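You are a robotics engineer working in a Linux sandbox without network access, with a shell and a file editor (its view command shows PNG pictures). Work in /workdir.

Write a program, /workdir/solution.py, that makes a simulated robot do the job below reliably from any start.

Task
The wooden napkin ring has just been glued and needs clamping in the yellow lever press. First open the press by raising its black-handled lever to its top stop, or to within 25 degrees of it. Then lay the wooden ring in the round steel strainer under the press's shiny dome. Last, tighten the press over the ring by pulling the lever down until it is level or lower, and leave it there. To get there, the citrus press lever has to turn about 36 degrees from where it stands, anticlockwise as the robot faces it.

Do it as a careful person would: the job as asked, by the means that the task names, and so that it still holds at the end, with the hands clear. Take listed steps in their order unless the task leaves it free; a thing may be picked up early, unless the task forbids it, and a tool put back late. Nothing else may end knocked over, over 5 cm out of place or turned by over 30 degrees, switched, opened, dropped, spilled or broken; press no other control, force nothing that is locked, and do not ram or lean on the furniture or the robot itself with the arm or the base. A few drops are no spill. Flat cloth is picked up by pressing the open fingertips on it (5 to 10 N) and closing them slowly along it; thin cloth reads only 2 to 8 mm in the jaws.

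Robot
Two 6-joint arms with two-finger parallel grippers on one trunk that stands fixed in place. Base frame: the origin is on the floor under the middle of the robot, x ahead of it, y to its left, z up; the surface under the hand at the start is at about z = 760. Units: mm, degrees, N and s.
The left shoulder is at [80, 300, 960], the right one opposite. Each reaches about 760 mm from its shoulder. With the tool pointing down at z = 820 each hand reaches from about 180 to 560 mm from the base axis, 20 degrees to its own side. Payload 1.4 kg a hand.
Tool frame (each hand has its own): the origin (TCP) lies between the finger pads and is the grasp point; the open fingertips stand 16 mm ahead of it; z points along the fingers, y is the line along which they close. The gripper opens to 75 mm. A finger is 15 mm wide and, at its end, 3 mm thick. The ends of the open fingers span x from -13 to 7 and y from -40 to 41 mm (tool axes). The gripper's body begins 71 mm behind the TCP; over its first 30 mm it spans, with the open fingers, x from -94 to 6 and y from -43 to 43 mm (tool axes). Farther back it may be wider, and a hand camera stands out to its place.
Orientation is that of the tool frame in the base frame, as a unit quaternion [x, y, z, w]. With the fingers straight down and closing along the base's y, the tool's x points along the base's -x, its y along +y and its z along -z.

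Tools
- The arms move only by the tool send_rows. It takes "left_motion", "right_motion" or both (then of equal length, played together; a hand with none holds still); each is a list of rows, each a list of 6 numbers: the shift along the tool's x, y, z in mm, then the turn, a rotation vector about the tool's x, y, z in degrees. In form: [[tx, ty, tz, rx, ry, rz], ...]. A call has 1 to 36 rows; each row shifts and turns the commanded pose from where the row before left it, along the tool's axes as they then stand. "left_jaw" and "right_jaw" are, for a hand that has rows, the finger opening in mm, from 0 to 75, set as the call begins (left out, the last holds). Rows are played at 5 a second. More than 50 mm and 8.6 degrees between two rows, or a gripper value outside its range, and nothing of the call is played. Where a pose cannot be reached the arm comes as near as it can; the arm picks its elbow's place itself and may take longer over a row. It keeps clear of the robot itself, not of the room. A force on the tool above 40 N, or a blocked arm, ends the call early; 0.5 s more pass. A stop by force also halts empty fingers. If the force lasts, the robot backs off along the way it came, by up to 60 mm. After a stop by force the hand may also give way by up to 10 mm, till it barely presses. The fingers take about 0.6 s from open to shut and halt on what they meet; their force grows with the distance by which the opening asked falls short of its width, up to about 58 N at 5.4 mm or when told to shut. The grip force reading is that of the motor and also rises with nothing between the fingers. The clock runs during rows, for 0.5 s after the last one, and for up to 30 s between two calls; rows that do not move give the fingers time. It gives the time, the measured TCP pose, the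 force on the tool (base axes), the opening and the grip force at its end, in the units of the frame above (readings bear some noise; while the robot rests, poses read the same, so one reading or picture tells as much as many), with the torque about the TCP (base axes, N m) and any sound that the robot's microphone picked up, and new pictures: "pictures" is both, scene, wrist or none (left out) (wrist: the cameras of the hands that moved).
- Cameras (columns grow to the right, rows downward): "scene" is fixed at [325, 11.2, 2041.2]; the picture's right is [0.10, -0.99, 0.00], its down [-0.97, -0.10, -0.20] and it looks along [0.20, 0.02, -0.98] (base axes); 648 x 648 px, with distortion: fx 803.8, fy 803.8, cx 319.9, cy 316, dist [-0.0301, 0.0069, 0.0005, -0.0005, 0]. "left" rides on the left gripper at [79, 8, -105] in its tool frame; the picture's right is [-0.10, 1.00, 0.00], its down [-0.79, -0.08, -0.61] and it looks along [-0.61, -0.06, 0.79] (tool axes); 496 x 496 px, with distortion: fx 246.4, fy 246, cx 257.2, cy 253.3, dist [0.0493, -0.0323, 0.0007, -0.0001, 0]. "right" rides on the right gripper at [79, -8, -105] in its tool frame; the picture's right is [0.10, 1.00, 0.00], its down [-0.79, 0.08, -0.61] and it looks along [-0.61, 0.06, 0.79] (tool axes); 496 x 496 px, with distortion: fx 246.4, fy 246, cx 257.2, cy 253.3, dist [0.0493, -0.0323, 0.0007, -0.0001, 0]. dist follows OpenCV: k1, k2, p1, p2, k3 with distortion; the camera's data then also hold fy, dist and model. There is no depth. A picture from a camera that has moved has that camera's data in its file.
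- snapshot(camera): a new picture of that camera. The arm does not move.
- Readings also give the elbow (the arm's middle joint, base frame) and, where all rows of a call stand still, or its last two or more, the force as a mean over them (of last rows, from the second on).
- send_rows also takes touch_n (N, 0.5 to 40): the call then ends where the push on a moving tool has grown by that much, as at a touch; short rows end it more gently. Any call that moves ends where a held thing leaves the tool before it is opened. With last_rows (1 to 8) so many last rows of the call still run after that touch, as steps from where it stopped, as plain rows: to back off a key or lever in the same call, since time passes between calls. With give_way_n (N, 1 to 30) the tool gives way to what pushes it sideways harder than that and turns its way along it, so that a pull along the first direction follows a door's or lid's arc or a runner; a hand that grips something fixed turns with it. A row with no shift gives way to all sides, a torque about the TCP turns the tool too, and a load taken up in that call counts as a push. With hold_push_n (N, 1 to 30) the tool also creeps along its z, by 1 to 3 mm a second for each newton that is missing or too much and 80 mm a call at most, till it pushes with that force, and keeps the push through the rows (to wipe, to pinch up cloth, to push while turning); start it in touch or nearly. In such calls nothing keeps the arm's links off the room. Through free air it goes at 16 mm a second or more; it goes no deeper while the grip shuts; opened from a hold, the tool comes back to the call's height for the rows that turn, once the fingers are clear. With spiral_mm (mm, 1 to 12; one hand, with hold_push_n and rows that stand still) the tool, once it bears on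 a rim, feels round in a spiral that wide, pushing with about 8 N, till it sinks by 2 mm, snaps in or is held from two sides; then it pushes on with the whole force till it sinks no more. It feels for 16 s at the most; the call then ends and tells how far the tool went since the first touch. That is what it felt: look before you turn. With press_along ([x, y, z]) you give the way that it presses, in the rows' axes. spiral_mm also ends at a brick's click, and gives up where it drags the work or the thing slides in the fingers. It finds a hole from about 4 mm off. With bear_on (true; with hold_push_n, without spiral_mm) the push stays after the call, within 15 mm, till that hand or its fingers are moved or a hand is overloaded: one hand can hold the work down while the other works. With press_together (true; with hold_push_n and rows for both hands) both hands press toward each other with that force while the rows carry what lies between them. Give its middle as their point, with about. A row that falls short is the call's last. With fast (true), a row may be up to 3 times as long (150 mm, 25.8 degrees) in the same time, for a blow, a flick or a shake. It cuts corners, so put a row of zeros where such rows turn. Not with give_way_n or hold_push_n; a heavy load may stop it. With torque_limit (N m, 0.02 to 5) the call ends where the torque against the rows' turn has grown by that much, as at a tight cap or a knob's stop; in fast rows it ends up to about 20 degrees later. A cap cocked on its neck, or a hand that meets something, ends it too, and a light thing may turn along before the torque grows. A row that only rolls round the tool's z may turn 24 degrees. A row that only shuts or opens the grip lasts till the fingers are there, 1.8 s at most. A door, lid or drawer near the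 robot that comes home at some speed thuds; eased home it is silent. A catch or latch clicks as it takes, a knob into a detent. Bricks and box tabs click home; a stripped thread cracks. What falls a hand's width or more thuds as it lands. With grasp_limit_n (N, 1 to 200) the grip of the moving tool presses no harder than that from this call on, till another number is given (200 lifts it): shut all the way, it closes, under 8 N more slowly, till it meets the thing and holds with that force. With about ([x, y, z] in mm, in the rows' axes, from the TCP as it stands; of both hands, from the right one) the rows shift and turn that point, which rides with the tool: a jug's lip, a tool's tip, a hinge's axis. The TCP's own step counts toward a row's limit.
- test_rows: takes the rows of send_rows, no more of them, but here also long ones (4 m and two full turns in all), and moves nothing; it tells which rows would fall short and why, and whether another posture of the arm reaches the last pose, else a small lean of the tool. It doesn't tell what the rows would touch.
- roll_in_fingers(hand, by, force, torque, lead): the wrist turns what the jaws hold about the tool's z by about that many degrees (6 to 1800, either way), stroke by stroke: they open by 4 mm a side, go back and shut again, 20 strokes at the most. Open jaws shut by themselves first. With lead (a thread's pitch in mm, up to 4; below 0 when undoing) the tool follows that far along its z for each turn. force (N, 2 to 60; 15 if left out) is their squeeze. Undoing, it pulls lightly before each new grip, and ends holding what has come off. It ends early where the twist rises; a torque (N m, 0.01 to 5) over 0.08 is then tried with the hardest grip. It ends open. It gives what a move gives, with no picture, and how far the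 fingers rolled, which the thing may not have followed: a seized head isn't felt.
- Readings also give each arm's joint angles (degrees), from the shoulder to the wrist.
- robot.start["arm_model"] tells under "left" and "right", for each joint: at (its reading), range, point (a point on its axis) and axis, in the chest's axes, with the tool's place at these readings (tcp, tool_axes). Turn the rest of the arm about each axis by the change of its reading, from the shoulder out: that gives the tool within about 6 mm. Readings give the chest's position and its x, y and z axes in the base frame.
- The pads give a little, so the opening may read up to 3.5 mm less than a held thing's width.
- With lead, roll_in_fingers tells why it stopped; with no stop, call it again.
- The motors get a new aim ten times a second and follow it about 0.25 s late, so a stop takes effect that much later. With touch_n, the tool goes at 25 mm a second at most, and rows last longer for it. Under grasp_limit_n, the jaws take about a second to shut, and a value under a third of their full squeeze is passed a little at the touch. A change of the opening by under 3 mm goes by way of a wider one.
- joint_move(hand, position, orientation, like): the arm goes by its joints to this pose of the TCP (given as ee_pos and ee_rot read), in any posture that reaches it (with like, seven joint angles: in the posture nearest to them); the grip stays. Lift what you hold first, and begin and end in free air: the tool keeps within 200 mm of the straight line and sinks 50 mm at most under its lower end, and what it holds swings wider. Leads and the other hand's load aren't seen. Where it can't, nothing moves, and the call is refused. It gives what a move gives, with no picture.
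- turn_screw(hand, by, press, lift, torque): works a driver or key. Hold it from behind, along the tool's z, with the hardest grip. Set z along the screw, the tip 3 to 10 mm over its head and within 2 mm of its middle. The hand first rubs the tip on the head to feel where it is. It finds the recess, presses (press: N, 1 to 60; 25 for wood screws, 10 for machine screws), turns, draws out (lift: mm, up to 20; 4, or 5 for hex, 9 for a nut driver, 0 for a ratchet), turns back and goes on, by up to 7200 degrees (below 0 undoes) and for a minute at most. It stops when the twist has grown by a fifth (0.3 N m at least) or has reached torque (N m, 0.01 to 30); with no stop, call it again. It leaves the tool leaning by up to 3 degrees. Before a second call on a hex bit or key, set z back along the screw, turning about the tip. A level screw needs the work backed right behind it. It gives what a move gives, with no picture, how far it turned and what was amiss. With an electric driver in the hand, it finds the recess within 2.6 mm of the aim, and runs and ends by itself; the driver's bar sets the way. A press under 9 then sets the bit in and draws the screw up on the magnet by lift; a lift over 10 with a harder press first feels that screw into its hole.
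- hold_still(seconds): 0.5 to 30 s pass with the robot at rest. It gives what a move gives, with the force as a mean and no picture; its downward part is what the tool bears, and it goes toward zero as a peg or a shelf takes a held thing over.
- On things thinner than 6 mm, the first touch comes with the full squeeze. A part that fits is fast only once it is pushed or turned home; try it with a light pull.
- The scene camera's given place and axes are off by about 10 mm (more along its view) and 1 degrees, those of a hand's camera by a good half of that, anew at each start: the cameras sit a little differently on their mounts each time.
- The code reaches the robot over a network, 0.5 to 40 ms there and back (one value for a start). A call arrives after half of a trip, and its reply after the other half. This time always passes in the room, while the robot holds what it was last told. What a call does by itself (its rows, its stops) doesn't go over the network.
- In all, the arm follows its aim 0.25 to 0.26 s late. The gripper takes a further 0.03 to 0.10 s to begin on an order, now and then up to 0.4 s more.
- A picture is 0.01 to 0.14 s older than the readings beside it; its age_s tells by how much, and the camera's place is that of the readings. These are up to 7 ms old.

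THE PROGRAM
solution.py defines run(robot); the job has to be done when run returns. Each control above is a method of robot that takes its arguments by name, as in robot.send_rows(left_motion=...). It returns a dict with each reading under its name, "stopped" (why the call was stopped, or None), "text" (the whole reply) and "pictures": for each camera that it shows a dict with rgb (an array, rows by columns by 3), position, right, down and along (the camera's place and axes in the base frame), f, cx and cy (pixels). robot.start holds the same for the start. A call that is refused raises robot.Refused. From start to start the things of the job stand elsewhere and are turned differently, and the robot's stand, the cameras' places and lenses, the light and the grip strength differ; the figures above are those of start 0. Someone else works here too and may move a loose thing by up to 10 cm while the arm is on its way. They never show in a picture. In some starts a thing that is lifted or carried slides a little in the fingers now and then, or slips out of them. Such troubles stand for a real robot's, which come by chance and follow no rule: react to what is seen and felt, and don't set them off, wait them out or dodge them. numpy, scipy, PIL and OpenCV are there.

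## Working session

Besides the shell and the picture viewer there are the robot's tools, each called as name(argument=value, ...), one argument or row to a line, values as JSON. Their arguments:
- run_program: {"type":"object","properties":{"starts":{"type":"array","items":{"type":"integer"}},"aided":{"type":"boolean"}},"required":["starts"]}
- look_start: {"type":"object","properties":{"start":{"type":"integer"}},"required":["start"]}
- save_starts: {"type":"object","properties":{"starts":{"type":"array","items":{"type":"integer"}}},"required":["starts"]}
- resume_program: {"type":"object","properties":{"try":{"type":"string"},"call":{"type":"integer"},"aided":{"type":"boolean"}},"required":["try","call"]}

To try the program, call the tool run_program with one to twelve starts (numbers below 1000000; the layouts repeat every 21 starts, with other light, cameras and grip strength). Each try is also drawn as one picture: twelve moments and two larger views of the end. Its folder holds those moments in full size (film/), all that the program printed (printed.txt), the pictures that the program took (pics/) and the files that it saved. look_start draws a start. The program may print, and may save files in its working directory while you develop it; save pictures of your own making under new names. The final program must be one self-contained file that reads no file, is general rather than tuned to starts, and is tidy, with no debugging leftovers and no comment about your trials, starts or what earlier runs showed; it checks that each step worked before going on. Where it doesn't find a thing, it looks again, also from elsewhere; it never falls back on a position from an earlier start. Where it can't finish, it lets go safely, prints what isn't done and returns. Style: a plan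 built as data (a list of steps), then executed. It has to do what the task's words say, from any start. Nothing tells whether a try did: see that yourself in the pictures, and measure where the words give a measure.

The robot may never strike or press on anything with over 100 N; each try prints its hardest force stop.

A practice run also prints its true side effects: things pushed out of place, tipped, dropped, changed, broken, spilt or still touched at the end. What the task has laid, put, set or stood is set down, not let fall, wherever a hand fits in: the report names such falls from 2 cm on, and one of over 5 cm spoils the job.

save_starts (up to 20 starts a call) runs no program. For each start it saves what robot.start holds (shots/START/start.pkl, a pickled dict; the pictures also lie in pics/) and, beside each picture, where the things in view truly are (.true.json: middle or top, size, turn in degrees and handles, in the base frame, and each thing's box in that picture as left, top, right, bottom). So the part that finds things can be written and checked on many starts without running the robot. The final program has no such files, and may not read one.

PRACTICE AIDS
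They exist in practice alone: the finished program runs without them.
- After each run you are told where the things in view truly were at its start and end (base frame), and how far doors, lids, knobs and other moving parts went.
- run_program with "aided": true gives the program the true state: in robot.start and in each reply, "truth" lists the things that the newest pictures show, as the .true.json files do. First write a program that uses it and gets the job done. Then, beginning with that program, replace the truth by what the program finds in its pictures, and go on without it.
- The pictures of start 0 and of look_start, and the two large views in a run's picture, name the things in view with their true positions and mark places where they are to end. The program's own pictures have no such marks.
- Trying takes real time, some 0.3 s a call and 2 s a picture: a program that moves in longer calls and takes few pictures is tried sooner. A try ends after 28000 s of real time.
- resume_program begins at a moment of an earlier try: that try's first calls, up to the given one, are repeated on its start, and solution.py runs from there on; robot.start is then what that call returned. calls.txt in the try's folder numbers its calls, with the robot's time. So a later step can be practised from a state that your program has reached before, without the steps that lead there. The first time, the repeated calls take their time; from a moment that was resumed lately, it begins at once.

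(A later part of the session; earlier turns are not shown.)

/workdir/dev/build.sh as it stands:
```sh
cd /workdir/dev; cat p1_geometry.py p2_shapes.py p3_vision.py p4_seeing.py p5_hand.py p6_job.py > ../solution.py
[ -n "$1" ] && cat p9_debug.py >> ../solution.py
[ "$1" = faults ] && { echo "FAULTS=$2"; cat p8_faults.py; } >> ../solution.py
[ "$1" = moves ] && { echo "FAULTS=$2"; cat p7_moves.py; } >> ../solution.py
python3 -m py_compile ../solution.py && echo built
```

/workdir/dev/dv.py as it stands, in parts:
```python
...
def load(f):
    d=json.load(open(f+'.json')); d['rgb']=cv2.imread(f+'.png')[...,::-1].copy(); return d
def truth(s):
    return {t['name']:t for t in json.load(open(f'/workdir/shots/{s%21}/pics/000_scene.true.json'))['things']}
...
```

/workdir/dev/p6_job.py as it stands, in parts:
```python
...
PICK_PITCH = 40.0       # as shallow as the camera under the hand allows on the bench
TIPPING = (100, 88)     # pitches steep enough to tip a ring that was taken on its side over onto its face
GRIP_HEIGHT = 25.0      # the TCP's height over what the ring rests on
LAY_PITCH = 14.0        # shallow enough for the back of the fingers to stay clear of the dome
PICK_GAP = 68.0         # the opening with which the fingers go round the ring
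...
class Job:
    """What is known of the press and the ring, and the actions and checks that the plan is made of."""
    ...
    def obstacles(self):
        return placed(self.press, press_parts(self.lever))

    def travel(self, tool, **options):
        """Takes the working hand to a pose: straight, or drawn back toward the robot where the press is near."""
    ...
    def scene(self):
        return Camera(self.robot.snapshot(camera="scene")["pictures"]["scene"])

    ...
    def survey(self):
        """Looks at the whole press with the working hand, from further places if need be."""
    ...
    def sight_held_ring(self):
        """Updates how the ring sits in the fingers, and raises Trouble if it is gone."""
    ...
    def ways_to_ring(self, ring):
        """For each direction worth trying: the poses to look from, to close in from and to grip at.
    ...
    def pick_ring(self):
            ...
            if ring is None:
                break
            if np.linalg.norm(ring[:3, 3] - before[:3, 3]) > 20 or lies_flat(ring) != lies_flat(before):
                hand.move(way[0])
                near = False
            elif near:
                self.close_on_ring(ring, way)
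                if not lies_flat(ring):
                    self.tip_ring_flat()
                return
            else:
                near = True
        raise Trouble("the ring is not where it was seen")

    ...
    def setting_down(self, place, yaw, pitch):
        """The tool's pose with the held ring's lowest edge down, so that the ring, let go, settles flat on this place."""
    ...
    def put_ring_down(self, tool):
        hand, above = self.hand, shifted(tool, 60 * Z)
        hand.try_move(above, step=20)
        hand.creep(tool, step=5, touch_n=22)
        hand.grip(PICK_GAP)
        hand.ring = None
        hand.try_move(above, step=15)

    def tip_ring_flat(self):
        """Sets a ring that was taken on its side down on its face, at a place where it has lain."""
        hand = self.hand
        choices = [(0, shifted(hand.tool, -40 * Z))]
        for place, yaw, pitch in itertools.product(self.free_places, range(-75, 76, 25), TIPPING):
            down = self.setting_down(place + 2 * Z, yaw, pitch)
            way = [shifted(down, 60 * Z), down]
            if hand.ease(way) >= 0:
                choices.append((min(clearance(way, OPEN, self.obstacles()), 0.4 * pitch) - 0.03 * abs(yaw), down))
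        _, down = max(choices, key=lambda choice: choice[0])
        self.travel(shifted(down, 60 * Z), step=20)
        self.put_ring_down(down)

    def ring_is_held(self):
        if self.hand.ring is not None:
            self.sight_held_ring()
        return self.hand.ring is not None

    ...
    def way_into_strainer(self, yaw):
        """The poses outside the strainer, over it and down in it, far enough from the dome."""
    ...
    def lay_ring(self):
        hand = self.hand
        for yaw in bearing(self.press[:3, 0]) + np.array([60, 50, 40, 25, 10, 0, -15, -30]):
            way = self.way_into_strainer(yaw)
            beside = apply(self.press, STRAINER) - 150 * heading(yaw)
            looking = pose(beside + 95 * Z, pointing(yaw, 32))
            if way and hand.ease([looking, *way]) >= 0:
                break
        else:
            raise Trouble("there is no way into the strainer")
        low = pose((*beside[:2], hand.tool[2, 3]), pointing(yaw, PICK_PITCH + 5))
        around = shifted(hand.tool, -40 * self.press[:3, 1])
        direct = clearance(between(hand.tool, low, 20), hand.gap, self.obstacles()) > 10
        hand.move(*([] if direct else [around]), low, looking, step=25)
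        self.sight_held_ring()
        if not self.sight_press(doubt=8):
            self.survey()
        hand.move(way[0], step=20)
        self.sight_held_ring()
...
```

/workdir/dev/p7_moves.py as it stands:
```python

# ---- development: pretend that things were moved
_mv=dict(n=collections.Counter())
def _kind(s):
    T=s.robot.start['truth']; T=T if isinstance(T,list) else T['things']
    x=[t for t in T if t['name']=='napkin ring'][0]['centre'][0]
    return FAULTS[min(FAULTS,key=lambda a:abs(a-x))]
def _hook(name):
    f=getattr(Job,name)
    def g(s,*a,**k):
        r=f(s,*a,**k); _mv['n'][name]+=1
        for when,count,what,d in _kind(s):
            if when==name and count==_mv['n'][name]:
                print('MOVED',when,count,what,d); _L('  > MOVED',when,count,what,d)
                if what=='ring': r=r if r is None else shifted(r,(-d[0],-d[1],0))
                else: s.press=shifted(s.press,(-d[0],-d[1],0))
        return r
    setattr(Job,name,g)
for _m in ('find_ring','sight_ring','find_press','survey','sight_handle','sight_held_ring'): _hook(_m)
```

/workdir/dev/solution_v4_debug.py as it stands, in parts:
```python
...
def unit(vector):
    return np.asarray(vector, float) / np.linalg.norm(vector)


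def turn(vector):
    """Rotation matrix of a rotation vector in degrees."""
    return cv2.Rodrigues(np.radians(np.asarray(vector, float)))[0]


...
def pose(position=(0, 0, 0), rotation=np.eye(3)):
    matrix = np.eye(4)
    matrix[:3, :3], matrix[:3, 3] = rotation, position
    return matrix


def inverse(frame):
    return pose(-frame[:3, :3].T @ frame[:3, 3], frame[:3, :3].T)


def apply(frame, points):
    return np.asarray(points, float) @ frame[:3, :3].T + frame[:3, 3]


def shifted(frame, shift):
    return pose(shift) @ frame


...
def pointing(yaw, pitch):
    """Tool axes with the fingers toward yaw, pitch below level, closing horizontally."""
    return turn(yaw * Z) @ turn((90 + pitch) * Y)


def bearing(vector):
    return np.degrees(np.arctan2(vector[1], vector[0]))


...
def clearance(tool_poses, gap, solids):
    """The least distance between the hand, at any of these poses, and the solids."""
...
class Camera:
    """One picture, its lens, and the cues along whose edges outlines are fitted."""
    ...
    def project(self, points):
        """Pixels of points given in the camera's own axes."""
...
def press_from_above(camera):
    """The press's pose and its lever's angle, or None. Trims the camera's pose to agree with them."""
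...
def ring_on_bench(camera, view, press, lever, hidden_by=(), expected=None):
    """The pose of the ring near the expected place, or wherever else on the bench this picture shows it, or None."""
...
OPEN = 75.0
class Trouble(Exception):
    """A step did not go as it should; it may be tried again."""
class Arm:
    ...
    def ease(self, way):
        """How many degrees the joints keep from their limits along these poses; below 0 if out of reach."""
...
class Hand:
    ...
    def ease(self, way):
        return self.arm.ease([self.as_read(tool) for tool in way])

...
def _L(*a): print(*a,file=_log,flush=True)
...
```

run_program(
  starts=[0,1,2,6],
  aided=true,
)

```text
start 0: the program ran to its end; ended at 153 s after 102 calls; force stops 0; side effects: none; picture: runs/021_start0/film.png
truly, at the start (base frame, mm): citrus press lever middle [597.0, 24.0, 1202.0], turned to 46.3 degrees (shut 0.0, open 100.0); napkin ring middle [489.0, -201.0, 774.0], turned 70.0 degrees; shop towel middle [457.0, 273.0, 769.0], its own corners [[499.0, 294.0, 761.0], [517.0, 375.0, 762.0], [345.0, 301.0, 748.0], [394.0, 182.0, 762.0]], 60% lying open; gray battery pack middle [550.0, 500.0, 789.0], turned -95.0 degrees; citrus press middle [557.0, 50.0, 952.0], turned 0.0 degrees; hose clamp middle [657.0, -177.0, 766.0], turned 90.0 degrees; press cup middle [557.0, 44.0, 1001.0], slid to 51.0 (shut 0.0, open 110.0); fan rotor middle [720.0, -370.0, 935.0], turned to 0.0 degrees (shut 0.0, open 360.0); axial fan middle [720.0, -380.0, 930.0], turned -180.0 degrees; teal battery pack middle [540.0, 650.0, 789.0], turned -95.0 degrees; axial fan dial middle [720.0, -380.0, 1109.0], turned to 0.0 degrees (shut 0.0, open 90.0)
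truly, at the end (base frame, mm): citrus press lever middle [597.0, -5.0, 1116.0], turned to 87.4 degrees (shut 0.0, open 100.0); napkin ring middle [556.0, 6.0, 920.0], turned 94.0 degrees; press strainer top [557.0, 15.0, 906.0], turned 0.0 degrees; shop towel middle [457.0, 273.0, 769.0], its own corners [[499.0, 294.0, 761.0], [517.0, 375.0, 762.0], [345.0, 301.0, 748.0], [394.0, 182.0, 762.0]], 60% lying open; gray battery pack middle [550.0, 500.0, 789.0], turned -95.0 degrees
truly, parts that move: citrus press lever turns from 0 (shut) to 100 (open) degrees: 46.3 at the start, 0.8 to 87.4 on the way, 87.4 at the end; press cup slides from 0 (shut) to 110 (open) mm: 51 at the start, 0.9 to 96.2 on the way, 96.1 at the end; fan rotor turns from 0 (shut) to 360 (open) degrees: 0 at the start, 0 to 0 on the way, 0 at the end; axial fan dial turns from 0 (shut) to 90 (open) degrees: 0 at the start, 0 to 0 on the way, 0 at the end
done: move the hands out of the way
done: find the press
done: raise the lever to its top stop
MOVED find_ring 1 ring (60, -75)
done: pick up the ring
done: lay the ring in the strainer
done: pull the lever down to level or lower
done: move the hands clear

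start 1: the program ran to its end; ended at 189 s after 123 calls; force stops 0; side effects: none; picture: runs/021_start1/film.png
truly, at the start (base frame, mm): citrus press lever middle [540.0, -106.0, 1202.0], turned to 46.3 degrees (shut 0.0, open 100.0); napkin ring middle [466.0, -259.0, 774.0], turned 35.0 degrees; press strainer top [500.0, -115.0, 906.0], turned 0.0 degrees; shop towel middle [457.0, 223.0, 769.0], its own corners [[499.0, 244.0, 761.0], [517.0, 325.0, 762.0], [345.0, 251.0, 748.0], [394.0, 132.0, 762.0]], 60% lying open; hose clamp middle [600.0, -307.0, 766.0], turned 90.0 degrees; gray battery pack middle [550.0, 450.0, 789.0], turned -95.0 degrees; citrus press middle [500.0, -80.0, 952.0], turned 0.0 degrees; press cup middle [500.0, -86.0, 1001.0], slid to 51.0 (shut 0.0, open 110.0); teal battery pack middle [540.0, 600.0, 789.0], turned -95.0 degrees; fan rotor middle [720.0, -420.0, 935.0], turned to 0.0 degrees (shut 0.0, open 360.0); axial fan middle [720.0, -430.0, 930.0], turned -180.0 degrees; axial fan dial middle [720.0, -430.0, 1109.0], turned to 0.0 degrees (shut 0.0, open 90.0)
truly, at the end (base frame, mm): citrus press lever middle [540.0, -135.0, 1116.0], turned to 87.4 degrees (shut 0.0, open 100.0); napkin ring middle [496.0, -126.0, 920.0], turned 58.0 degrees; press strainer top [500.0, -115.0, 906.0], turned 0.0 degrees; press cup middle [500.0, -86.0, 956.0], slid to 96.1 (shut 0.0, open 110.0); hose clamp middle [600.0, -307.0, 766.0], turned 90.0 degrees
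truly, parts that move: citrus press lever turns from 0 (shut) to 100 (open) degrees: 46.3 at the start, -0 to 87.5 on the way, 87.4 at the end; press cup slides from 0 (shut) to 110 (open) mm: 51 at the start, -0 to 96.2 on the way, 96.1 at the end; fan rotor turns from 0 (shut) to 360 (open) degrees: 0 at the start, 0 to 0 on the way, 0 at the end; axial fan dial turns from 0 (shut) to 90 (open) degrees: 0 at the start, 0 to 0 on the way, 0 at the end
done: move the hands out of the way
done: find the press
MOVED survey 1 press (-60, -70)
trouble with 'raise the lever to its top stop': the press is not where it was seen
not yet: raise the lever to its top stop
done: raise the lever to its top stop
MOVED sight_ring 1 ring (-50, 80)
done: pick up the ring
done: lay the ring in the strainer
done: pull the lever down to level or lower
done: move the hands clear

start 2: the program ran to its end; ended at 209 s after 133 calls; force stops 0; side effects: none; picture: runs/021_start2/film.png
truly, at the start (base frame, mm): citrus press lever middle [622.0, -26.0, 1202.0], turned to 46.3 degrees (shut 0.0, open 100.0); napkin ring middle [527.0, -280.0, 774.0], turned -149.0 degrees; press strainer top [582.0, -35.0, 906.0], turned 0.0 degrees; shop towel middle [507.0, 223.0, 769.0], its own corners [[549.0, 244.0, 761.0], [567.0, 325.0, 762.0], [395.0, 251.0, 748.0], [444.0, 132.0, 762.0]], 60% lying open; gray battery pack middle [600.0, 450.0, 789.0], turned -95.0 degrees; hose clamp middle [682.0, -227.0, 766.0], turned 90.0 degrees; citrus press middle [582.0, 0.0, 952.0], turned 0.0 degrees; press cup middle [582.0, -6.0, 1001.0], slid to 51.0 (shut 0.0, open 110.0); teal battery pack middle [590.0, 600.0, 789.0], turned -95.0 degrees; fan rotor middle [770.0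, -420.0, 935.0], turned to 0.0 degrees (shut 0.0, open 360.0); axial fan middle [770.0, -430.0, 930.0], turned -180.0 degrees
truly, at the end (base frame, mm): citrus press lever middle [622.0, -55.0, 1116.0], turned to 87.3 degrees (shut 0.0, open 100.0); napkin ring middle [584.0, -47.0, 920.0], turned -130.0 degrees; press strainer top [582.0, -35.0, 906.0], turned 0.0 degrees; shop towel middle [507.0, 223.0, 769.0], its own corners [[549.0, 244.0, 761.0], [567.0, 325.0, 762.0], [395.0, 251.0, 748.0], [444.0, 132.0, 762.0]], 60% lying open
truly, parts that move: citrus press lever turns from 0 (shut) to 100 (open) degrees: 46.3 at the start, -0 to 87.4 on the way, 87.3 at the end; press cup slides from 0 (shut) to 110 (open) mm: 51 at the start, -0 to 96.2 on the way, 96.1 at the end; fan rotor turns from 0 (shut) to 360 (open) degrees: 0 at the start, 0 to 0 on the way, 0 at the end; axial fan dial turns from 0 (shut) to 90 (open) degrees: 0 at the start, 0 to 0 on the way, 0 at the end
done: move the hands out of the way
done: find the press
MOVED sight_handle 1 press (30, 60)
not yet: raise the lever to its top stop
not yet: raise the lever to its top stop
done: raise the lever to its top stop
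MOVED sight_ring 2 ring (40, 40)
done: pick up the ring
done: lay the ring in the strainer
done: pull the lever down to level or lower
done: move the hands clear

start 6: the program ran to its end; ended at 197 s after 132 calls; force stops 0; side effects: none; picture: runs/021_start6/film.png
truly, at the start (base frame, mm): citrus press lever middle [572.0, 124.0, 1202.0], turned to 46.3 degrees (shut 0.0, open 100.0); napkin ring middle [393.0, -90.0, 774.0], turned 32.0 degrees; press strainer top [532.0, 115.0, 906.0], turned 0.0 degrees; shop towel middle [457.0, 373.0, 769.0], its own corners [[499.0, 394.0, 761.0], [517.0, 475.0, 762.0], [345.0, 401.0, 748.0], [394.0, 282.0, 762.0]], 60% lying open; citrus press middle [532.0, 150.0, 952.0], turned 0.0 degrees; press cup middle [532.0, 144.0, 1001.0], slid to 51.0 (shut 0.0, open 110.0); axial fan middle [720.0, -280.0, 930.0], turned -180.0 degrees; fan rotor middle [720.0, -270.0, 935.0], turned to 0.0 degrees (shut 0.0, open 360.0); hose clamp middle [632.0, -77.0, 766.0], turned 90.0 degrees; gray battery pack middle [550.0, 600.0, 789.0], turned -95.0 degrees; axial fan dial middle [720.0, -280.0, 1109.0], turned to 0.0 degrees (shut 0.0, open 90.0)
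truly, at the end (base frame, mm): citrus press lever middle [572.0, 95.0, 1116.0], turned to 87.4 degrees (shut 0.0, open 100.0); napkin ring middle [527.0, 107.0, 920.0], turned 59.0 degrees; press strainer top [532.0, 115.0, 906.0], turned 0.0 degrees; shop towel middle [457.0, 373.0, 769.0], its own corners [[499.0, 394.0, 761.0], [517.0, 475.0, 762.0], [345.0, 401.0, 748.0], [394.0, 282.0, 762.0]], 60% lying open; press cup middle [532.0, 145.0, 956.0], slid to 96.1 (shut 0.0, open 110.0); citrus press middle [532.0, 150.0, 952.0], turned 0.0 degrees; gray battery pack middle [550.0, 600.0, 789.0], turned -95.0 degrees
truly, parts that move: citrus press lever turns from 0 (shut) to 100 (open) degrees: 46.3 at the start, -0 to 87.4 on the way, 87.4 at the end; press cup slides from 0 (shut) to 110 (open) mm: 51 at the start, -0 to 96.2 on the way, 96.1 at the end; fan rotor turns from 0 (shut) to 360 (open) degrees: 0 at the start, 0 to 0 on the way, 0 at the end; axial fan dial turns from 0 (shut) to 90 (open) degrees: 0 at the start, 0 to 0 on the way, 0 at the end
done: move the hands out of the way
done: find the press
MOVED survey 1 press (20, 45)
trouble with 'raise the lever to its top stop': the lever's handle is not where it was seen
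not yet: raise the lever to its top stop
done: raise the lever to its top stop
MOVED sight_ring 2 ring (-20, 25)
MOVED sight_held_ring 1 press (-30, -70)
done: pick up the ring
trouble with 'lay the ring in the strainer': the press is not where it was seen
not yet: lay the ring in the strainer
done: pick up the ring
done: lay the ring in the strainer
done: pull the lever down to level or lower
done: move the hands clear
```

```bash
cd /workdir/dev && python3 - <<'EOF'
s=open('p6_job.py').read()
a=s.index('    def tip_ring_flat(self):'); b=s.index('    def ring_is_held(self):')
s=s[:a]+'''    def set_ring_flat(self):
        """Sets a ring that sits badly in the fingers down at a place where it has lain, as nearly flat as can be."""
        hand, choices = self.hand, []
        if not hand.has_seen_press:
            self.survey()
        for place, yaw, pitch in itertools.product(self.free_places, range(-75, 76, 25), (PICK_PITCH, 55, 70, 88, 100)):
            down = self.setting_down(place + 2 * Z, yaw, pitch)
            way = [shifted(down, 60 * Z), down]
            room = clearance(way, OPEN, self.obstacles())
            if room > 2 and hand.ease(way) >= 0:
                tilt = np.degrees(np.arccos(min(abs((down @ hand.ring)[2, 2]), 1)))
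                choices.append((min(room, 30) - tilt - 0.03 * abs(yaw), way))
        if not choices:
            raise Trouble("there is no room to set the ring down")
        _, (above, down) = max(choices, key=lambda choice: choice[0])
        self.travel(above, step=20)
        self.put_ring_down(down)

'''+s[b:]
s=s.replace("self.tip_ring_flat()","self.set_ring_flat()")
s=s.replace("TIPPING = (100, 88)     # pitches steep enough to tip a ring that was taken on its side over onto its face\n","")
s=s.replace('''        else:
            raise Trouble("there is no way into the strainer")''','''        else:
            self.set_ring_flat()
            raise Trouble("there was no way into the strainer with the ring as it sat")''')
open('p6_job.py','w').write(s)
EOF
cat >> p7_moves.py <<'EOF'
_cor=Job.close_on_ring
def _cor2(s,ring,planned):
    _mv['n']['close']+=1
    for when,count,what,d in _kind(s):
        if when=='close' and count==_mv['n']['close']:
            sh=planned[2][:3,1]*d[1]+unit(planned[2][:3,2]*(1,1,0))*d[0]; print('MOVED close',d); _L('  > MOVED close',d)
            ring=shifted(ring,-sh)
    return _cor(s,ring,planned)
Job.close_on_ring=_cor2
EOF
cat > t17.py <<'EOF'
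for f in ('p1_geometry','p2_shapes','p3_vision','p4_seeing','p5_hand','p6_job','dv'): exec(open(f+'.py').read())
class R: pass
r=R(); r.start=pickle.load(open(f'../shots/0/start.pkl','rb')); T=truth(0)
j=Job(r); j.press=pose((*T['citrus press']['centre'][:2],760)); j.lever=85.3
for tilt in (0,15,30,-15,-30):
    print('tilt',tilt)
    for dz in (-10,-5,0,5,10):
        row=''
        for dx in (-4,0,4,8,12):
            j.hand.ring=pose((6.5+dx,0,6.5+dz),turn(tilt*Y)@pointing(0,40).T)
            w=j.way_into_strainer(50); row+=' ok' if w else '  .'
        print(dz,row)
EOF
OMP_NUM_THREADS=1 python3 -u t17.py | paste - - - - - -
bash build.sh moves "{489:[('close',1,'ring',(0,32))],466:[('close',1,'ring',(-14,0))],527:[('close',1,'ring',(-45,-20)),('close',2,'ring',(18,0))],393:[('close',1,'ring',(16,8)),('close',2,'ring',(0,-55))]}"
```

```text
tilt 0	-10  ok ok ok  .  .	-5  ok ok ok  .  .	0  ok ok ok  .  .	5  ok ok ok ok ok	10  ok ok ok ok ok
tilt 15	-10  ok ok ok ok  .	-5  ok ok ok  .  .	0  ok ok ok  .  .	5  ok ok ok  .  .	10  ok ok ok ok ok
tilt 30	-10   .  .  .  .  .	-5  ok ok ok ok ok	0  ok ok ok ok ok	5  ok ok ok ok  .	10  ok ok ok ok  .
tilt -15	-10  ok ok  .  .  .	-5  ok ok  .  .  .	0  ok ok ok ok ok	5  ok ok ok ok ok	10  ok ok ok ok ok
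tilt -30	-10  ok ok ok ok ok	-5  ok ok ok ok ok	0  ok ok ok ok ok	5  ok ok ok ok ok	10  ok ok ok ok ok
built
```

run_program(
  starts=[0,1,2,6],
  aided=true,
)

```text
start 0: the program ran to its end; ended at 146 s after 99 calls; force stops 0; side effects: none; picture: runs/022_start0/film.png
truly, at the start (base frame, mm): citrus press lever middle [597.0, 24.0, 1202.0], turned to 46.3 degrees (shut 0.0, open 100.0); napkin ring middle [489.0, -201.0, 774.0], turned 70.0 degrees; shop towel middle [457.0, 273.0, 769.0], its own corners [[499.0, 294.0, 761.0], [517.0, 375.0, 762.0], [345.0, 301.0, 748.0], [394.0, 182.0, 762.0]], 60% lying open; gray battery pack middle [550.0, 500.0, 789.0], turned -95.0 degrees; citrus press middle [557.0, 50.0, 952.0], turned 0.0 degrees; hose clamp middle [657.0, -177.0, 766.0], turned 90.0 degrees; press cup middle [557.0, 44.0, 1001.0], slid to 51.0 (shut 0.0, open 110.0); fan rotor middle [720.0, -370.0, 935.0], turned to 0.0 degrees (shut 0.0, open 360.0); axial fan middle [720.0, -380.0, 930.0], turned -180.0 degrees; teal battery pack middle [540.0, 650.0, 789.0], turned -95.0 degrees; axial fan dial middle [720.0, -380.0, 1109.0], turned to 0.0 degrees (shut 0.0, open 90.0)
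truly, at the end (base frame, mm): citrus press lever middle [597.0, -5.0, 1116.0], turned to 87.3 degrees (shut 0.0, open 100.0); napkin ring middle [555.0, 3.0, 920.0], turned 82.0 degrees; press strainer top [557.0, 15.0, 906.0], turned 0.0 degrees; shop towel middle [457.0, 273.0, 769.0], its own corners [[499.0, 294.0, 761.0], [517.0, 375.0, 762.0], [345.0, 301.0, 748.0], [394.0, 182.0, 762.0]], 60% lying open; gray battery pack middle [550.0, 500.0, 789.0], turned -95.0 degrees
truly, parts that move: citrus press lever turns from 0 (shut) to 100 (open) degrees: 46.3 at the start, 1.1 to 87.4 on the way, 87.3 at the end; press cup slides from 0 (shut) to 110 (open) mm: 51 at the start, 1.2 to 96.2 on the way, 96.1 at the end; fan rotor turns from 0 (shut) to 360 (open) degrees: 0 at the start, 0 to 0 on the way, 0 at the end; axial fan dial turns from 0 (shut) to 90 (open) degrees: 0 at the start, 0 to 0 on the way, 0 at the end
done: move the hands out of the way
done: find the press
done: raise the lever to its top stop
MOVED close (0, 32)
done: pick up the ring
done: lay the ring in the strainer
done: pull the lever down to level or lower
done: move the hands clear

start 1: the program ran to its end; ended at 169 s after 115 calls; force stops 0; side effects: none; picture: runs/022_start1/film.png
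truly, at the start (base frame, mm): citrus press lever middle [540.0, -106.0, 1202.0], turned to 46.3 degrees (shut 0.0, open 100.0); napkin ring middle [466.0, -259.0, 774.0], turned 35.0 degrees; press strainer top [500.0, -115.0, 906.0], turned 0.0 degrees; shop towel middle [457.0, 223.0, 769.0], its own corners [[499.0, 244.0, 761.0], [517.0, 325.0, 762.0], [345.0, 251.0, 748.0], [394.0, 132.0, 762.0]], 60% lying open; hose clamp middle [600.0, -307.0, 766.0], turned 90.0 degrees; gray battery pack middle [550.0, 450.0, 789.0], turned -95.0 degrees; citrus press middle [500.0, -80.0, 952.0], turned 0.0 degrees; press cup middle [500.0, -86.0, 1001.0], slid to 51.0 (shut 0.0, open 110.0); teal battery pack middle [540.0, 600.0, 789.0], turned -95.0 degrees; fan rotor middle [720.0, -420.0, 935.0], turned to 0.0 degrees (shut 0.0, open 360.0); axial fan middle [720.0, -430.0, 930.0], turned -180.0 degrees; axial fan dial middle [720.0, -430.0, 1109.0], turned to 0.0 degrees (shut 0.0, open 90.0)
truly, at the end (base frame, mm): citrus press lever middle [540.0, -135.0, 1116.0], turned to 87.4 degrees (shut 0.0, open 100.0); napkin ring middle [493.0, -128.0, 920.0], turned 34.0 degrees; press strainer top [500.0, -115.0, 906.0], turned 0.0 degrees; gray battery pack middle [550.0, 450.0, 789.0], turned -95.0 degrees; shop towel middle [457.0, 223.0, 769.0], its own corners [[499.0, 244.0, 761.0], [517.0, 325.0, 762.0], [345.0, 251.0, 748.0], [394.0, 132.0, 762.0]], 60% lying open; teal battery pack middle [540.0, 600.0, 789.0], turned -95.0 degrees; press cup middle [500.0, -86.0, 956.0], slid to 96.1 (shut 0.0, open 110.0); hose clamp middle [600.0, -307.0, 766.0], turned 90.0 degrees
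truly, parts that move: citrus press lever turns from 0 (shut) to 100 (open) degrees: 46.3 at the start, -0 to 87.5 on the way, 87.4 at the end; press cup slides from 0 (shut) to 110 (open) mm: 51 at the start, -0 to 96.2 on the way, 96.1 at the end; fan rotor turns from 0 (shut) to 360 (open) degrees: 0 at the start, 0 to 0 on the way, 0 at the end; axial fan dial turns from 0 (shut) to 90 (open) degrees: 0 at the start, 0 to 0 on the way, 0 at the end
done: move the hands out of the way
done: find the press
done: raise the lever to its top stop
MOVED close (-14, 0)
trouble with 'pick up the ring': the fingers missed the ring
not yet: pick up the ring
done: pick up the ring
done: lay the ring in the strainer
done: pull the lever down to level or lower
done: move the hands clear

start 2: the program ran to its end; ended at 177 s after 119 calls; force stops 0; side effects: none; picture: runs/022_start2/film.png
truly, at the start (base frame, mm): citrus press lever middle [622.0, -26.0, 1202.0], turned to 46.3 degrees (shut 0.0, open 100.0); napkin ring middle [527.0, -280.0, 774.0], turned -149.0 degrees; press strainer top [582.0, -35.0, 906.0], turned 0.0 degrees; shop towel middle [507.0, 223.0, 769.0], its own corners [[549.0, 244.0, 761.0], [567.0, 325.0, 762.0], [395.0, 251.0, 748.0], [444.0, 132.0, 762.0]], 60% lying open; gray battery pack middle [600.0, 450.0, 789.0], turned -95.0 degrees; hose clamp middle [682.0, -227.0, 766.0], turned 90.0 degrees; citrus press middle [582.0, 0.0, 952.0], turned 0.0 degrees; press cup middle [582.0, -6.0, 1001.0], slid to 51.0 (shut 0.0, open 110.0); teal battery pack middle [590.0, 600.0, 789.0], turned -95.0 degrees; fan rotor middle [770.0, -420.0, 935.0], turned to 0.0 degrees (shut 0.0, open 360.0); axial fan middle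 [770.0, -430.0, 930.0], turned -180.0 degrees
truly, at the end (base frame, mm): citrus press lever middle [622.0, -55.0, 1116.0], turned to 87.4 degrees (shut 0.0, open 100.0); napkin ring middle [582.0, -48.0, 920.0], turned -143.0 degrees; press strainer top [582.0, -35.0, 906.0], turned 0.0 degrees; shop towel middle [507.0, 223.0, 769.0], its own corners [[549.0, 244.0, 761.0], [567.0, 325.0, 762.0], [395.0, 251.0, 748.0], [444.0, 132.0, 762.0]], 60% lying open
truly, parts that move: citrus press lever turns from 0 (shut) to 100 (open) degrees: 46.3 at the start, -0 to 87.4 on the way, 87.4 at the end; press cup slides from 0 (shut) to 110 (open) mm: 51 at the start, -0 to 96.2 on the way, 96.1 at the end; fan rotor turns from 0 (shut) to 360 (open) degrees: 0 at the start, 0 to 0 on the way, 0 at the end; axial fan dial turns from 0 (shut) to 90 (open) degrees: 0 at the start, 0 to 0 on the way, 0 at the end
done: move the hands out of the way
done: find the press
done: raise the lever to its top stop
MOVED close (-45, -20)
trouble with 'pick up the ring': the fingers missed the ring
not yet: pick up the ring
MOVED close (18, 0)
done: pick up the ring
done: lay the ring in the strainer
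done: pull the lever down to level or lower
done: move the hands clear

start 6: the program ran to its end; ended at 142 s after 97 calls; force stops 0; side effects: none; picture: runs/022_start6/film.png
truly, at the start (base frame, mm): citrus press lever middle [572.0, 124.0, 1202.0], turned to 46.3 degrees (shut 0.0, open 100.0); napkin ring middle [393.0, -90.0, 774.0], turned 32.0 degrees; press strainer top [532.0, 115.0, 906.0], turned 0.0 degrees; shop towel middle [457.0, 373.0, 769.0], its own corners [[499.0, 394.0, 761.0], [517.0, 475.0, 762.0], [345.0, 401.0, 748.0], [394.0, 282.0, 762.0]], 60% lying open; citrus press middle [532.0, 150.0, 952.0], turned 0.0 degrees; press cup middle [532.0, 144.0, 1001.0], slid to 51.0 (shut 0.0, open 110.0); axial fan middle [720.0, -280.0, 930.0], turned -180.0 degrees; fan rotor middle [720.0, -270.0, 935.0], turned to 0.0 degrees (shut 0.0, open 360.0); hose clamp middle [632.0, -77.0, 766.0], turned 90.0 degrees; gray battery pack middle [550.0, 600.0, 789.0], turned -95.0 degrees; axial fan dial middle [720.0, -280.0, 1109.0], turned to 0.0 degrees (shut 0.0, open 90.0)
truly, at the end (base frame, mm): citrus press lever middle [572.0, 95.0, 1116.0], turned to 87.4 degrees (shut 0.0, open 100.0); napkin ring middle [527.0, 104.0, 920.0], turned 57.0 degrees; press strainer top [532.0, 115.0, 906.0], turned 0.0 degrees; shop towel middle [457.0, 373.0, 769.0], its own corners [[499.0, 394.0, 761.0], [517.0, 475.0, 762.0], [345.0, 401.0, 748.0], [394.0, 282.0, 762.0]], 60% lying open; press cup middle [532.0, 144.0, 956.0], slid to 96.1 (shut 0.0, open 110.0); citrus press middle [532.0, 150.0, 952.0], turned 0.0 degrees; gray battery pack middle [550.0, 600.0, 789.0], turned -95.0 degrees
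truly, parts that move: citrus press lever turns from 0 (shut) to 100 (open) degrees: 46.3 at the start, -0 to 87.4 on the way, 87.4 at the end; press cup slides from 0 (shut) to 110 (open) mm: 51 at the start, -0 to 96.2 on the way, 96.1 at the end; fan rotor turns from 0 (shut) to 360 (open) degrees: 0 at the start, 0 to 0 on the way, 0 at the end; axial fan dial turns from 0 (shut) to 90 (open) degrees: 0 at the start, 0 to 0 on the way, 0 at the end
done: move the hands out of the way
done: find the press
done: raise the lever to its top stop
MOVED close (16, 8)
done: pick up the ring
done: lay the ring in the strainer
done: pull the lever down to level or lower
done: move the hands clear
```

```bash
cd /workdir/dev && python3 - <<'EOF'
s=open('p6_job.py').read()
s=s.replace('''        if not hand.has_seen_press:
            self.survey()
        for place, yaw, pitch''','''        if not hand.has_seen_press:
            self.survey()
        self.sight_held_ring()
        for place, yaw, pitch''')
open('p6_job.py','w').write(s)
s=open('p8_faults.py').read()
s=s.replace("go={'P'","go={'G':False,'U':False,'P'")
s+='''
_wis=Job.way_into_strainer
def _wis2(s,yaw):
    if _st.get('kind')=='G' and len(s.free_places)<2: return None
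    if _st.get('kind')=='U': raise Trouble('staged')
    return _wis(s,yaw)
Job.way_into_strainer=_wis2
'''
open('p8_faults.py','w').write(s)
EOF
bash build.sh faults "{489:'S',527:'S',466:'G',393:'U',481:'G'}"
```

```text
built
```

run_program(
  starts=[0,2,1,6],
  aided=true,
)

```text
start 0: the program ran to its end; ended at 122 s after 90 calls; force stops 0; side effects: napkin ring was let fall 4 cm into its place; picture: runs/023_start0/film.png
truly, at the start (base frame, mm): citrus press lever middle [597.0, 24.0, 1202.0], turned to 46.3 degrees (shut 0.0, open 100.0); napkin ring middle [489.0, -201.0, 774.0], turned 70.0 degrees; shop towel middle [457.0, 273.0, 769.0], its own corners [[499.0, 294.0, 761.0], [517.0, 375.0, 762.0], [345.0, 301.0, 748.0], [394.0, 182.0, 762.0]], 60% lying open; gray battery pack middle [550.0, 500.0, 789.0], turned -95.0 degrees; citrus press middle [557.0, 50.0, 952.0], turned 0.0 degrees; hose clamp middle [657.0, -177.0, 766.0], turned 90.0 degrees; press cup middle [557.0, 44.0, 1001.0], slid to 51.0 (shut 0.0, open 110.0); fan rotor middle [720.0, -370.0, 935.0], turned to 0.0 degrees (shut 0.0, open 360.0); axial fan middle [720.0, -380.0, 930.0], turned -180.0 degrees; teal battery pack middle [540.0, 650.0, 789.0], turned -95.0 degrees; axial fan dial middle [720.0, -380.0, 1109.0], turned to 0.0 degrees (shut 0.0, open 90.0)
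truly, at the end (base frame, mm): citrus press lever middle [597.0, 114.0, 1249.0], turned to 0.6 degrees (shut 0.0, open 100.0); napkin ring middle [509.0, -85.0, 780.0], turned 115.0 degrees; press strainer top [557.0, 15.0, 906.0], turned 0.0 degrees; shop towel middle [457.0, 273.0, 769.0], its own corners [[499.0, 294.0, 761.0], [517.0, 375.0, 762.0], [345.0, 301.0, 748.0], [394.0, 182.0, 762.0]], 60% lying open; gray battery pack middle [550.0, 500.0, 789.0], turned -95.0 degrees
truly, parts that move: citrus press lever turns from 0 (shut) to 100 (open) degrees: 46.3 at the start, 0.6 to 46.3 on the way, 0.6 at the end; press cup slides from 0 (shut) to 110 (open) mm: 51 at the start, 0.6 to 51 on the way, 0.6 at the end; fan rotor turns from 0 (shut) to 360 (open) degrees: 0 at the start, 0 to 0 on the way, 0 at the end; axial fan dial turns from 0 (shut) to 90 (open) degrees: 0 at the start, 0 to 0 on the way, 0 at the end
done: move the hands out of the way
done: find the press
done: raise the lever to its top stop
done: pick up the ring
DROP S
trouble with 'lay the ring in the strainer': the right hand was stopped: dropped on purpose
not yet: lay the ring in the strainer
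trouble with 'pick up the ring': no hand can get at the ring
not yet: pick up the ring
trouble with 'pick up the ring': no hand can get at the ring
not yet: pick up the ring
trouble with 'pick up the ring': no hand can get at the ring
not yet: pick up the ring
trouble with 'pick up the ring': no hand can get at the ring
not yet: pick up the ring
trouble with 'pick up the ring': no hand can get at the ring
not yet: pick up the ring
trouble with 'pick up the ring': no hand can get at the ring
not yet: pick up the ring
not done: pick up the ring; lay the ring in the strainer; pull the lever down to level or lower; move the hands clear

start 2: the program ran to its end; ended at 190 s after 131 calls; force stops 0; side effects: none; picture: runs/023_start2/film.png
truly, at the start (base frame, mm): citrus press lever middle [622.0, -26.0, 1202.0], turned to 46.3 degrees (shut 0.0, open 100.0); napkin ring middle [527.0, -280.0, 774.0], turned -149.0 degrees; press strainer top [582.0, -35.0, 906.0], turned 0.0 degrees; shop towel middle [507.0, 223.0, 769.0], its own corners [[549.0, 244.0, 761.0], [567.0, 325.0, 762.0], [395.0, 251.0, 748.0], [444.0, 132.0, 762.0]], 60% lying open; gray battery pack middle [600.0, 450.0, 789.0], turned -95.0 degrees; hose clamp middle [682.0, -227.0, 766.0], turned 90.0 degrees; citrus press middle [582.0, 0.0, 952.0], turned 0.0 degrees; press cup middle [582.0, -6.0, 1001.0], slid to 51.0 (shut 0.0, open 110.0); teal battery pack middle [590.0, 600.0, 789.0], turned -95.0 degrees; fan rotor middle [770.0, -420.0, 935.0], turned to 0.0 degrees (shut 0.0, open 360.0); axial fan middle [770.0, -430.0, 930.0], turned -180.0 degrees
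truly, at the end (base frame, mm): citrus press lever middle [622.0, -55.0, 1116.0], turned to 87.4 degrees (shut 0.0, open 100.0); napkin ring middle [583.0, -49.0, 920.0], turned 169.0 degrees; press strainer top [582.0, -35.0, 906.0], turned 0.0 degrees; shop towel middle [507.0, 223.0, 769.0], its own corners [[549.0, 244.0, 761.0], [567.0, 325.0, 762.0], [395.0, 251.0, 748.0], [444.0, 132.0, 762.0]], 60% lying open
truly, parts that move: citrus press lever turns from 0 (shut) to 100 (open) degrees: 46.3 at the start, -0 to 87.4 on the way, 87.4 at the end; press cup slides from 0 (shut) to 110 (open) mm: 51 at the start, -0 to 96.2 on the way, 96.1 at the end; fan rotor turns from 0 (shut) to 360 (open) degrees: 0 at the start, 0 to 0 on the way, 0 at the end; axial fan dial turns from 0 (shut) to 90 (open) degrees: 0 at the start, 0 to 0 on the way, 0 at the end
done: move the hands out of the way
done: find the press
done: raise the lever to its top stop
done: pick up the ring
DROP S
trouble with 'lay the ring in the strainer': the right hand was stopped: dropped on purpose
not yet: lay the ring in the strainer
done: pick up the ring
done: lay the ring in the strainer
done: pull the lever down to level or lower
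done: move the hands clear

start 1: the program ran to its end; ended at 181 s after 126 calls; force stops 0; side effects: none; picture: runs/023_start1/film.png
truly, at the start (base frame, mm): citrus press lever middle [540.0, -106.0, 1202.0], turned to 46.3 degrees (shut 0.0, open 100.0); napkin ring middle [466.0, -259.0, 774.0], turned 35.0 degrees; press strainer top [500.0, -115.0, 906.0], turned 0.0 degrees; shop towel middle [457.0, 223.0, 769.0], its own corners [[499.0, 244.0, 761.0], [517.0, 325.0, 762.0], [345.0, 251.0, 748.0], [394.0, 132.0, 762.0]], 60% lying open; hose clamp middle [600.0, -307.0, 766.0], turned 90.0 degrees; gray battery pack middle [550.0, 450.0, 789.0], turned -95.0 degrees; citrus press middle [500.0, -80.0, 952.0], turned 0.0 degrees; press cup middle [500.0, -86.0, 1001.0], slid to 51.0 (shut 0.0, open 110.0); teal battery pack middle [540.0, 600.0, 789.0], turned -95.0 degrees; fan rotor middle [720.0, -420.0, 935.0], turned to 0.0 degrees (shut 0.0, open 360.0); axial fan middle [720.0, -430.0, 930.0], turned -180.0 degrees; axial fan dial middle [720.0, -430.0, 1109.0], turned to 0.0 degrees (shut 0.0, open 90.0)
truly, at the end (base frame, mm): citrus press lever middle [540.0, -135.0, 1116.0], turned to 87.4 degrees (shut 0.0, open 100.0); napkin ring middle [496.0, -125.0, 920.0], turned 80.0 degrees; press strainer top [500.0, -115.0, 906.0], turned 0.0 degrees; gray battery pack middle [550.0, 450.0, 789.0], turned -95.0 degrees; shop towel middle [457.0, 223.0, 769.0], its own corners [[499.0, 244.0, 761.0], [517.0, 325.0, 762.0], [345.0, 251.0, 748.0], [394.0, 132.0, 762.0]], 60% lying open; teal battery pack middle [540.0, 600.0, 789.0], turned -95.0 degrees; press cup middle [500.0, -86.0, 956.0], slid to 96.1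 (shut 0.0, open 110.0); hose clamp middle [600.0, -307.0, 766.0], turned 90.0 degrees
truly, parts that move: citrus press lever turns from 0 (shut) to 100 (open) degrees: 46.3 at the start, -0 to 87.5 on the way, 87.4 at the end; press cup slides from 0 (shut) to 110 (open) mm: 51 at the start, -0 to 96.2 on the way, 96.1 at the end; fan rotor turns from 0 (shut) to 360 (open) degrees: 0 at the start, 0 to 0 on the way, 0 at the end; axial fan dial turns from 0 (shut) to 90 (open) degrees: 0 at the start, 0 to 0 on the way, 0 at the end
done: move the hands out of the way
done: find the press
done: raise the lever to its top stop
done: pick up the ring
trouble with 'lay the ring in the strainer': there was no way into the strainer with the ring as it sat
not yet: lay the ring in the strainer
done: pick up the ring
done: lay the ring in the strainer
done: pull the lever down to level or lower
done: move the hands clear

start 6: the program ran to its end; ended at 108 s after 77 calls; force stops 0; side effects: none; picture: runs/023_start6/film.png
truly, at the start (base frame, mm): citrus press lever middle [572.0, 124.0, 1202.0], turned to 46.3 degrees (shut 0.0, open 100.0); napkin ring middle [393.0, -90.0, 774.0], turned 32.0 degrees; press strainer top [532.0, 115.0, 906.0], turned 0.0 degrees; shop towel middle [457.0, 373.0, 769.0], its own corners [[499.0, 394.0, 761.0], [517.0, 475.0, 762.0], [345.0, 401.0, 748.0], [394.0, 282.0, 762.0]], 60% lying open; citrus press middle [532.0, 150.0, 952.0], turned 0.0 degrees; press cup middle [532.0, 144.0, 1001.0], slid to 51.0 (shut 0.0, open 110.0); axial fan middle [720.0, -280.0, 930.0], turned -180.0 degrees; fan rotor middle [720.0, -270.0, 935.0], turned to 0.0 degrees (shut 0.0, open 360.0); hose clamp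 middle [632.0, -77.0, 766.0], turned 90.0 degrees; gray battery pack middle [550.0, 600.0, 789.0], turned -95.0 degrees; axial fan dial middle [720.0, -280.0, 1109.0], turned to 0.0 degrees (shut 0.0, open 90.0)
truly, at the end (base frame, mm): citrus press lever middle [572.0, 215.0, 1249.0], turned to 0.0 degrees (shut 0.0, open 100.0); napkin ring middle [395.0, -90.0, 774.0], turned 32.0 degrees; press strainer top [532.0, 115.0, 906.0], turned 0.0 degrees; shop towel middle [457.0, 373.0, 769.0], its own corners [[499.0, 394.0, 761.0], [517.0, 475.0, 762.0], [345.0, 401.0, 748.0], [394.0, 282.0, 762.0]], 60% lying open; press cup middle [532.0, 144.0, 1052.0], slid to 0.0 (shut 0.0, open 110.0); citrus press middle [532.0, 150.0, 952.0], turned 0.0 degrees; gray battery pack middle [550.0, 600.0, 789.0], turned -95.0 degrees
truly, parts that move: citrus press lever turns from 0 (shut) to 100 (open) degrees: 46.3 at the start, -0 to 46.3 on the way, 0 at the end; press cup slides from 0 (shut) to 110 (open) mm: 51 at the start, -0 to 51 on the way, 0 at the end; fan rotor turns from 0 (shut) to 360 (open) degrees: 0 at the start, 0 to 0 on the way, 0 at the end; axial fan dial turns from 0 (shut) to 90 (open) degrees: 0 at the start, 0 to 0 on the way, 0 at the end
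done: move the hands out of the way
done: find the press
done: raise the lever to its top stop
done: pick up the ring
trouble with 'lay the ring in the strainer': staged
not yet: lay the ring in the strainer
done: pick up the ring
trouble with 'lay the ring in the strainer': staged
not yet: lay the ring in the strainer
done: pick up the ring
trouble with 'lay the ring in the strainer': staged
not yet: lay the ring in the strainer
done: pick up the ring
trouble with 'lay the ring in the strainer': staged
not yet: lay the ring in the strainer
done: pick up the ring
trouble with 'lay the ring in the strainer': staged
not yet: lay the ring in the strainer
done: pick up the ring
trouble with 'lay the ring in the strainer': staged
not yet: lay the ring in the strainer
not done: lay the ring in the strainer; pull the lever down to level or lower; move the hands clear
```

```bash
cd /workdir/dev; cat > t18.py <<'EOF'
for f in ('p1_geometry','p2_shapes','p3_vision','p4_seeing','p5_hand','p6_job','dv'): exec(open(f+'.py').read())
import glob,json
from PIL import Image
class R: pass
r=R(); r.start=pickle.load(open(f'../shots/0/start.pkl','rb'))
f=sorted(glob.glob('../runs/023_start0/pics/*scene.png'))[-1]
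P=json.load(open(f[:-3]+'json')); P['rgb']=np.array(Image.open(f).convert('RGB'))
j=Job(r); c=Camera(P); j.press,j.lever=press_from_above(c)
g=ring_on_bench(c,c.pose,j.press,j.lever); print(g[:3,3]-j.press[:3,3],g[:3,2])
u=c.project(apply(inverse(c.pose),g[:3,3][None]))[0].astype(int)
Image.fromarray(P['rgb'][u[1]-90:u[1]+60,u[0]-120:u[0]+80]).resize((600,450),Image.BICUBIC).save('/workdir/m.png')
for h in j.hands:
  for w in j.ways_to_ring(g): print(h.side,round(bearing(w[2][:3,2])),round(clearance(w[:1],OPEN,j.obstacles())),round(clearance(w[1:],PICK_GAP,j.obstacles())),round(h.ease(w)),end=' | ')
EOF
OMP_NUM_THREADS=1 python3 -u t18.py
```

```text
[ -49.9 -132.5   33.8] [ 0.9  0.4 -0. ]
right 23 56 -9 42 | right -157 -20 -12 -1 | right 33 64 -9 43 | right -147 -25 -7 -1 | right 13 52 -9 44 | right -167 -11 -11 -1 | right 43 71 -7 45 | right -137 -23 -12 -1 | right 3 44 -9 47 | right -177 -3 -9 -1 | left 23 56 -9 -1 | left -157 -20 -12 -1 | left 33 64 -9 -1 | left -147 -25 -7 -1 | left 13 52 -9 16 | left -167 -11 -11 -1 | left 43 71 -7 -1 | left -137 -23 -12 -1 | left 3 44 -9 32 | left -177 -3 -9 -1 | 
```

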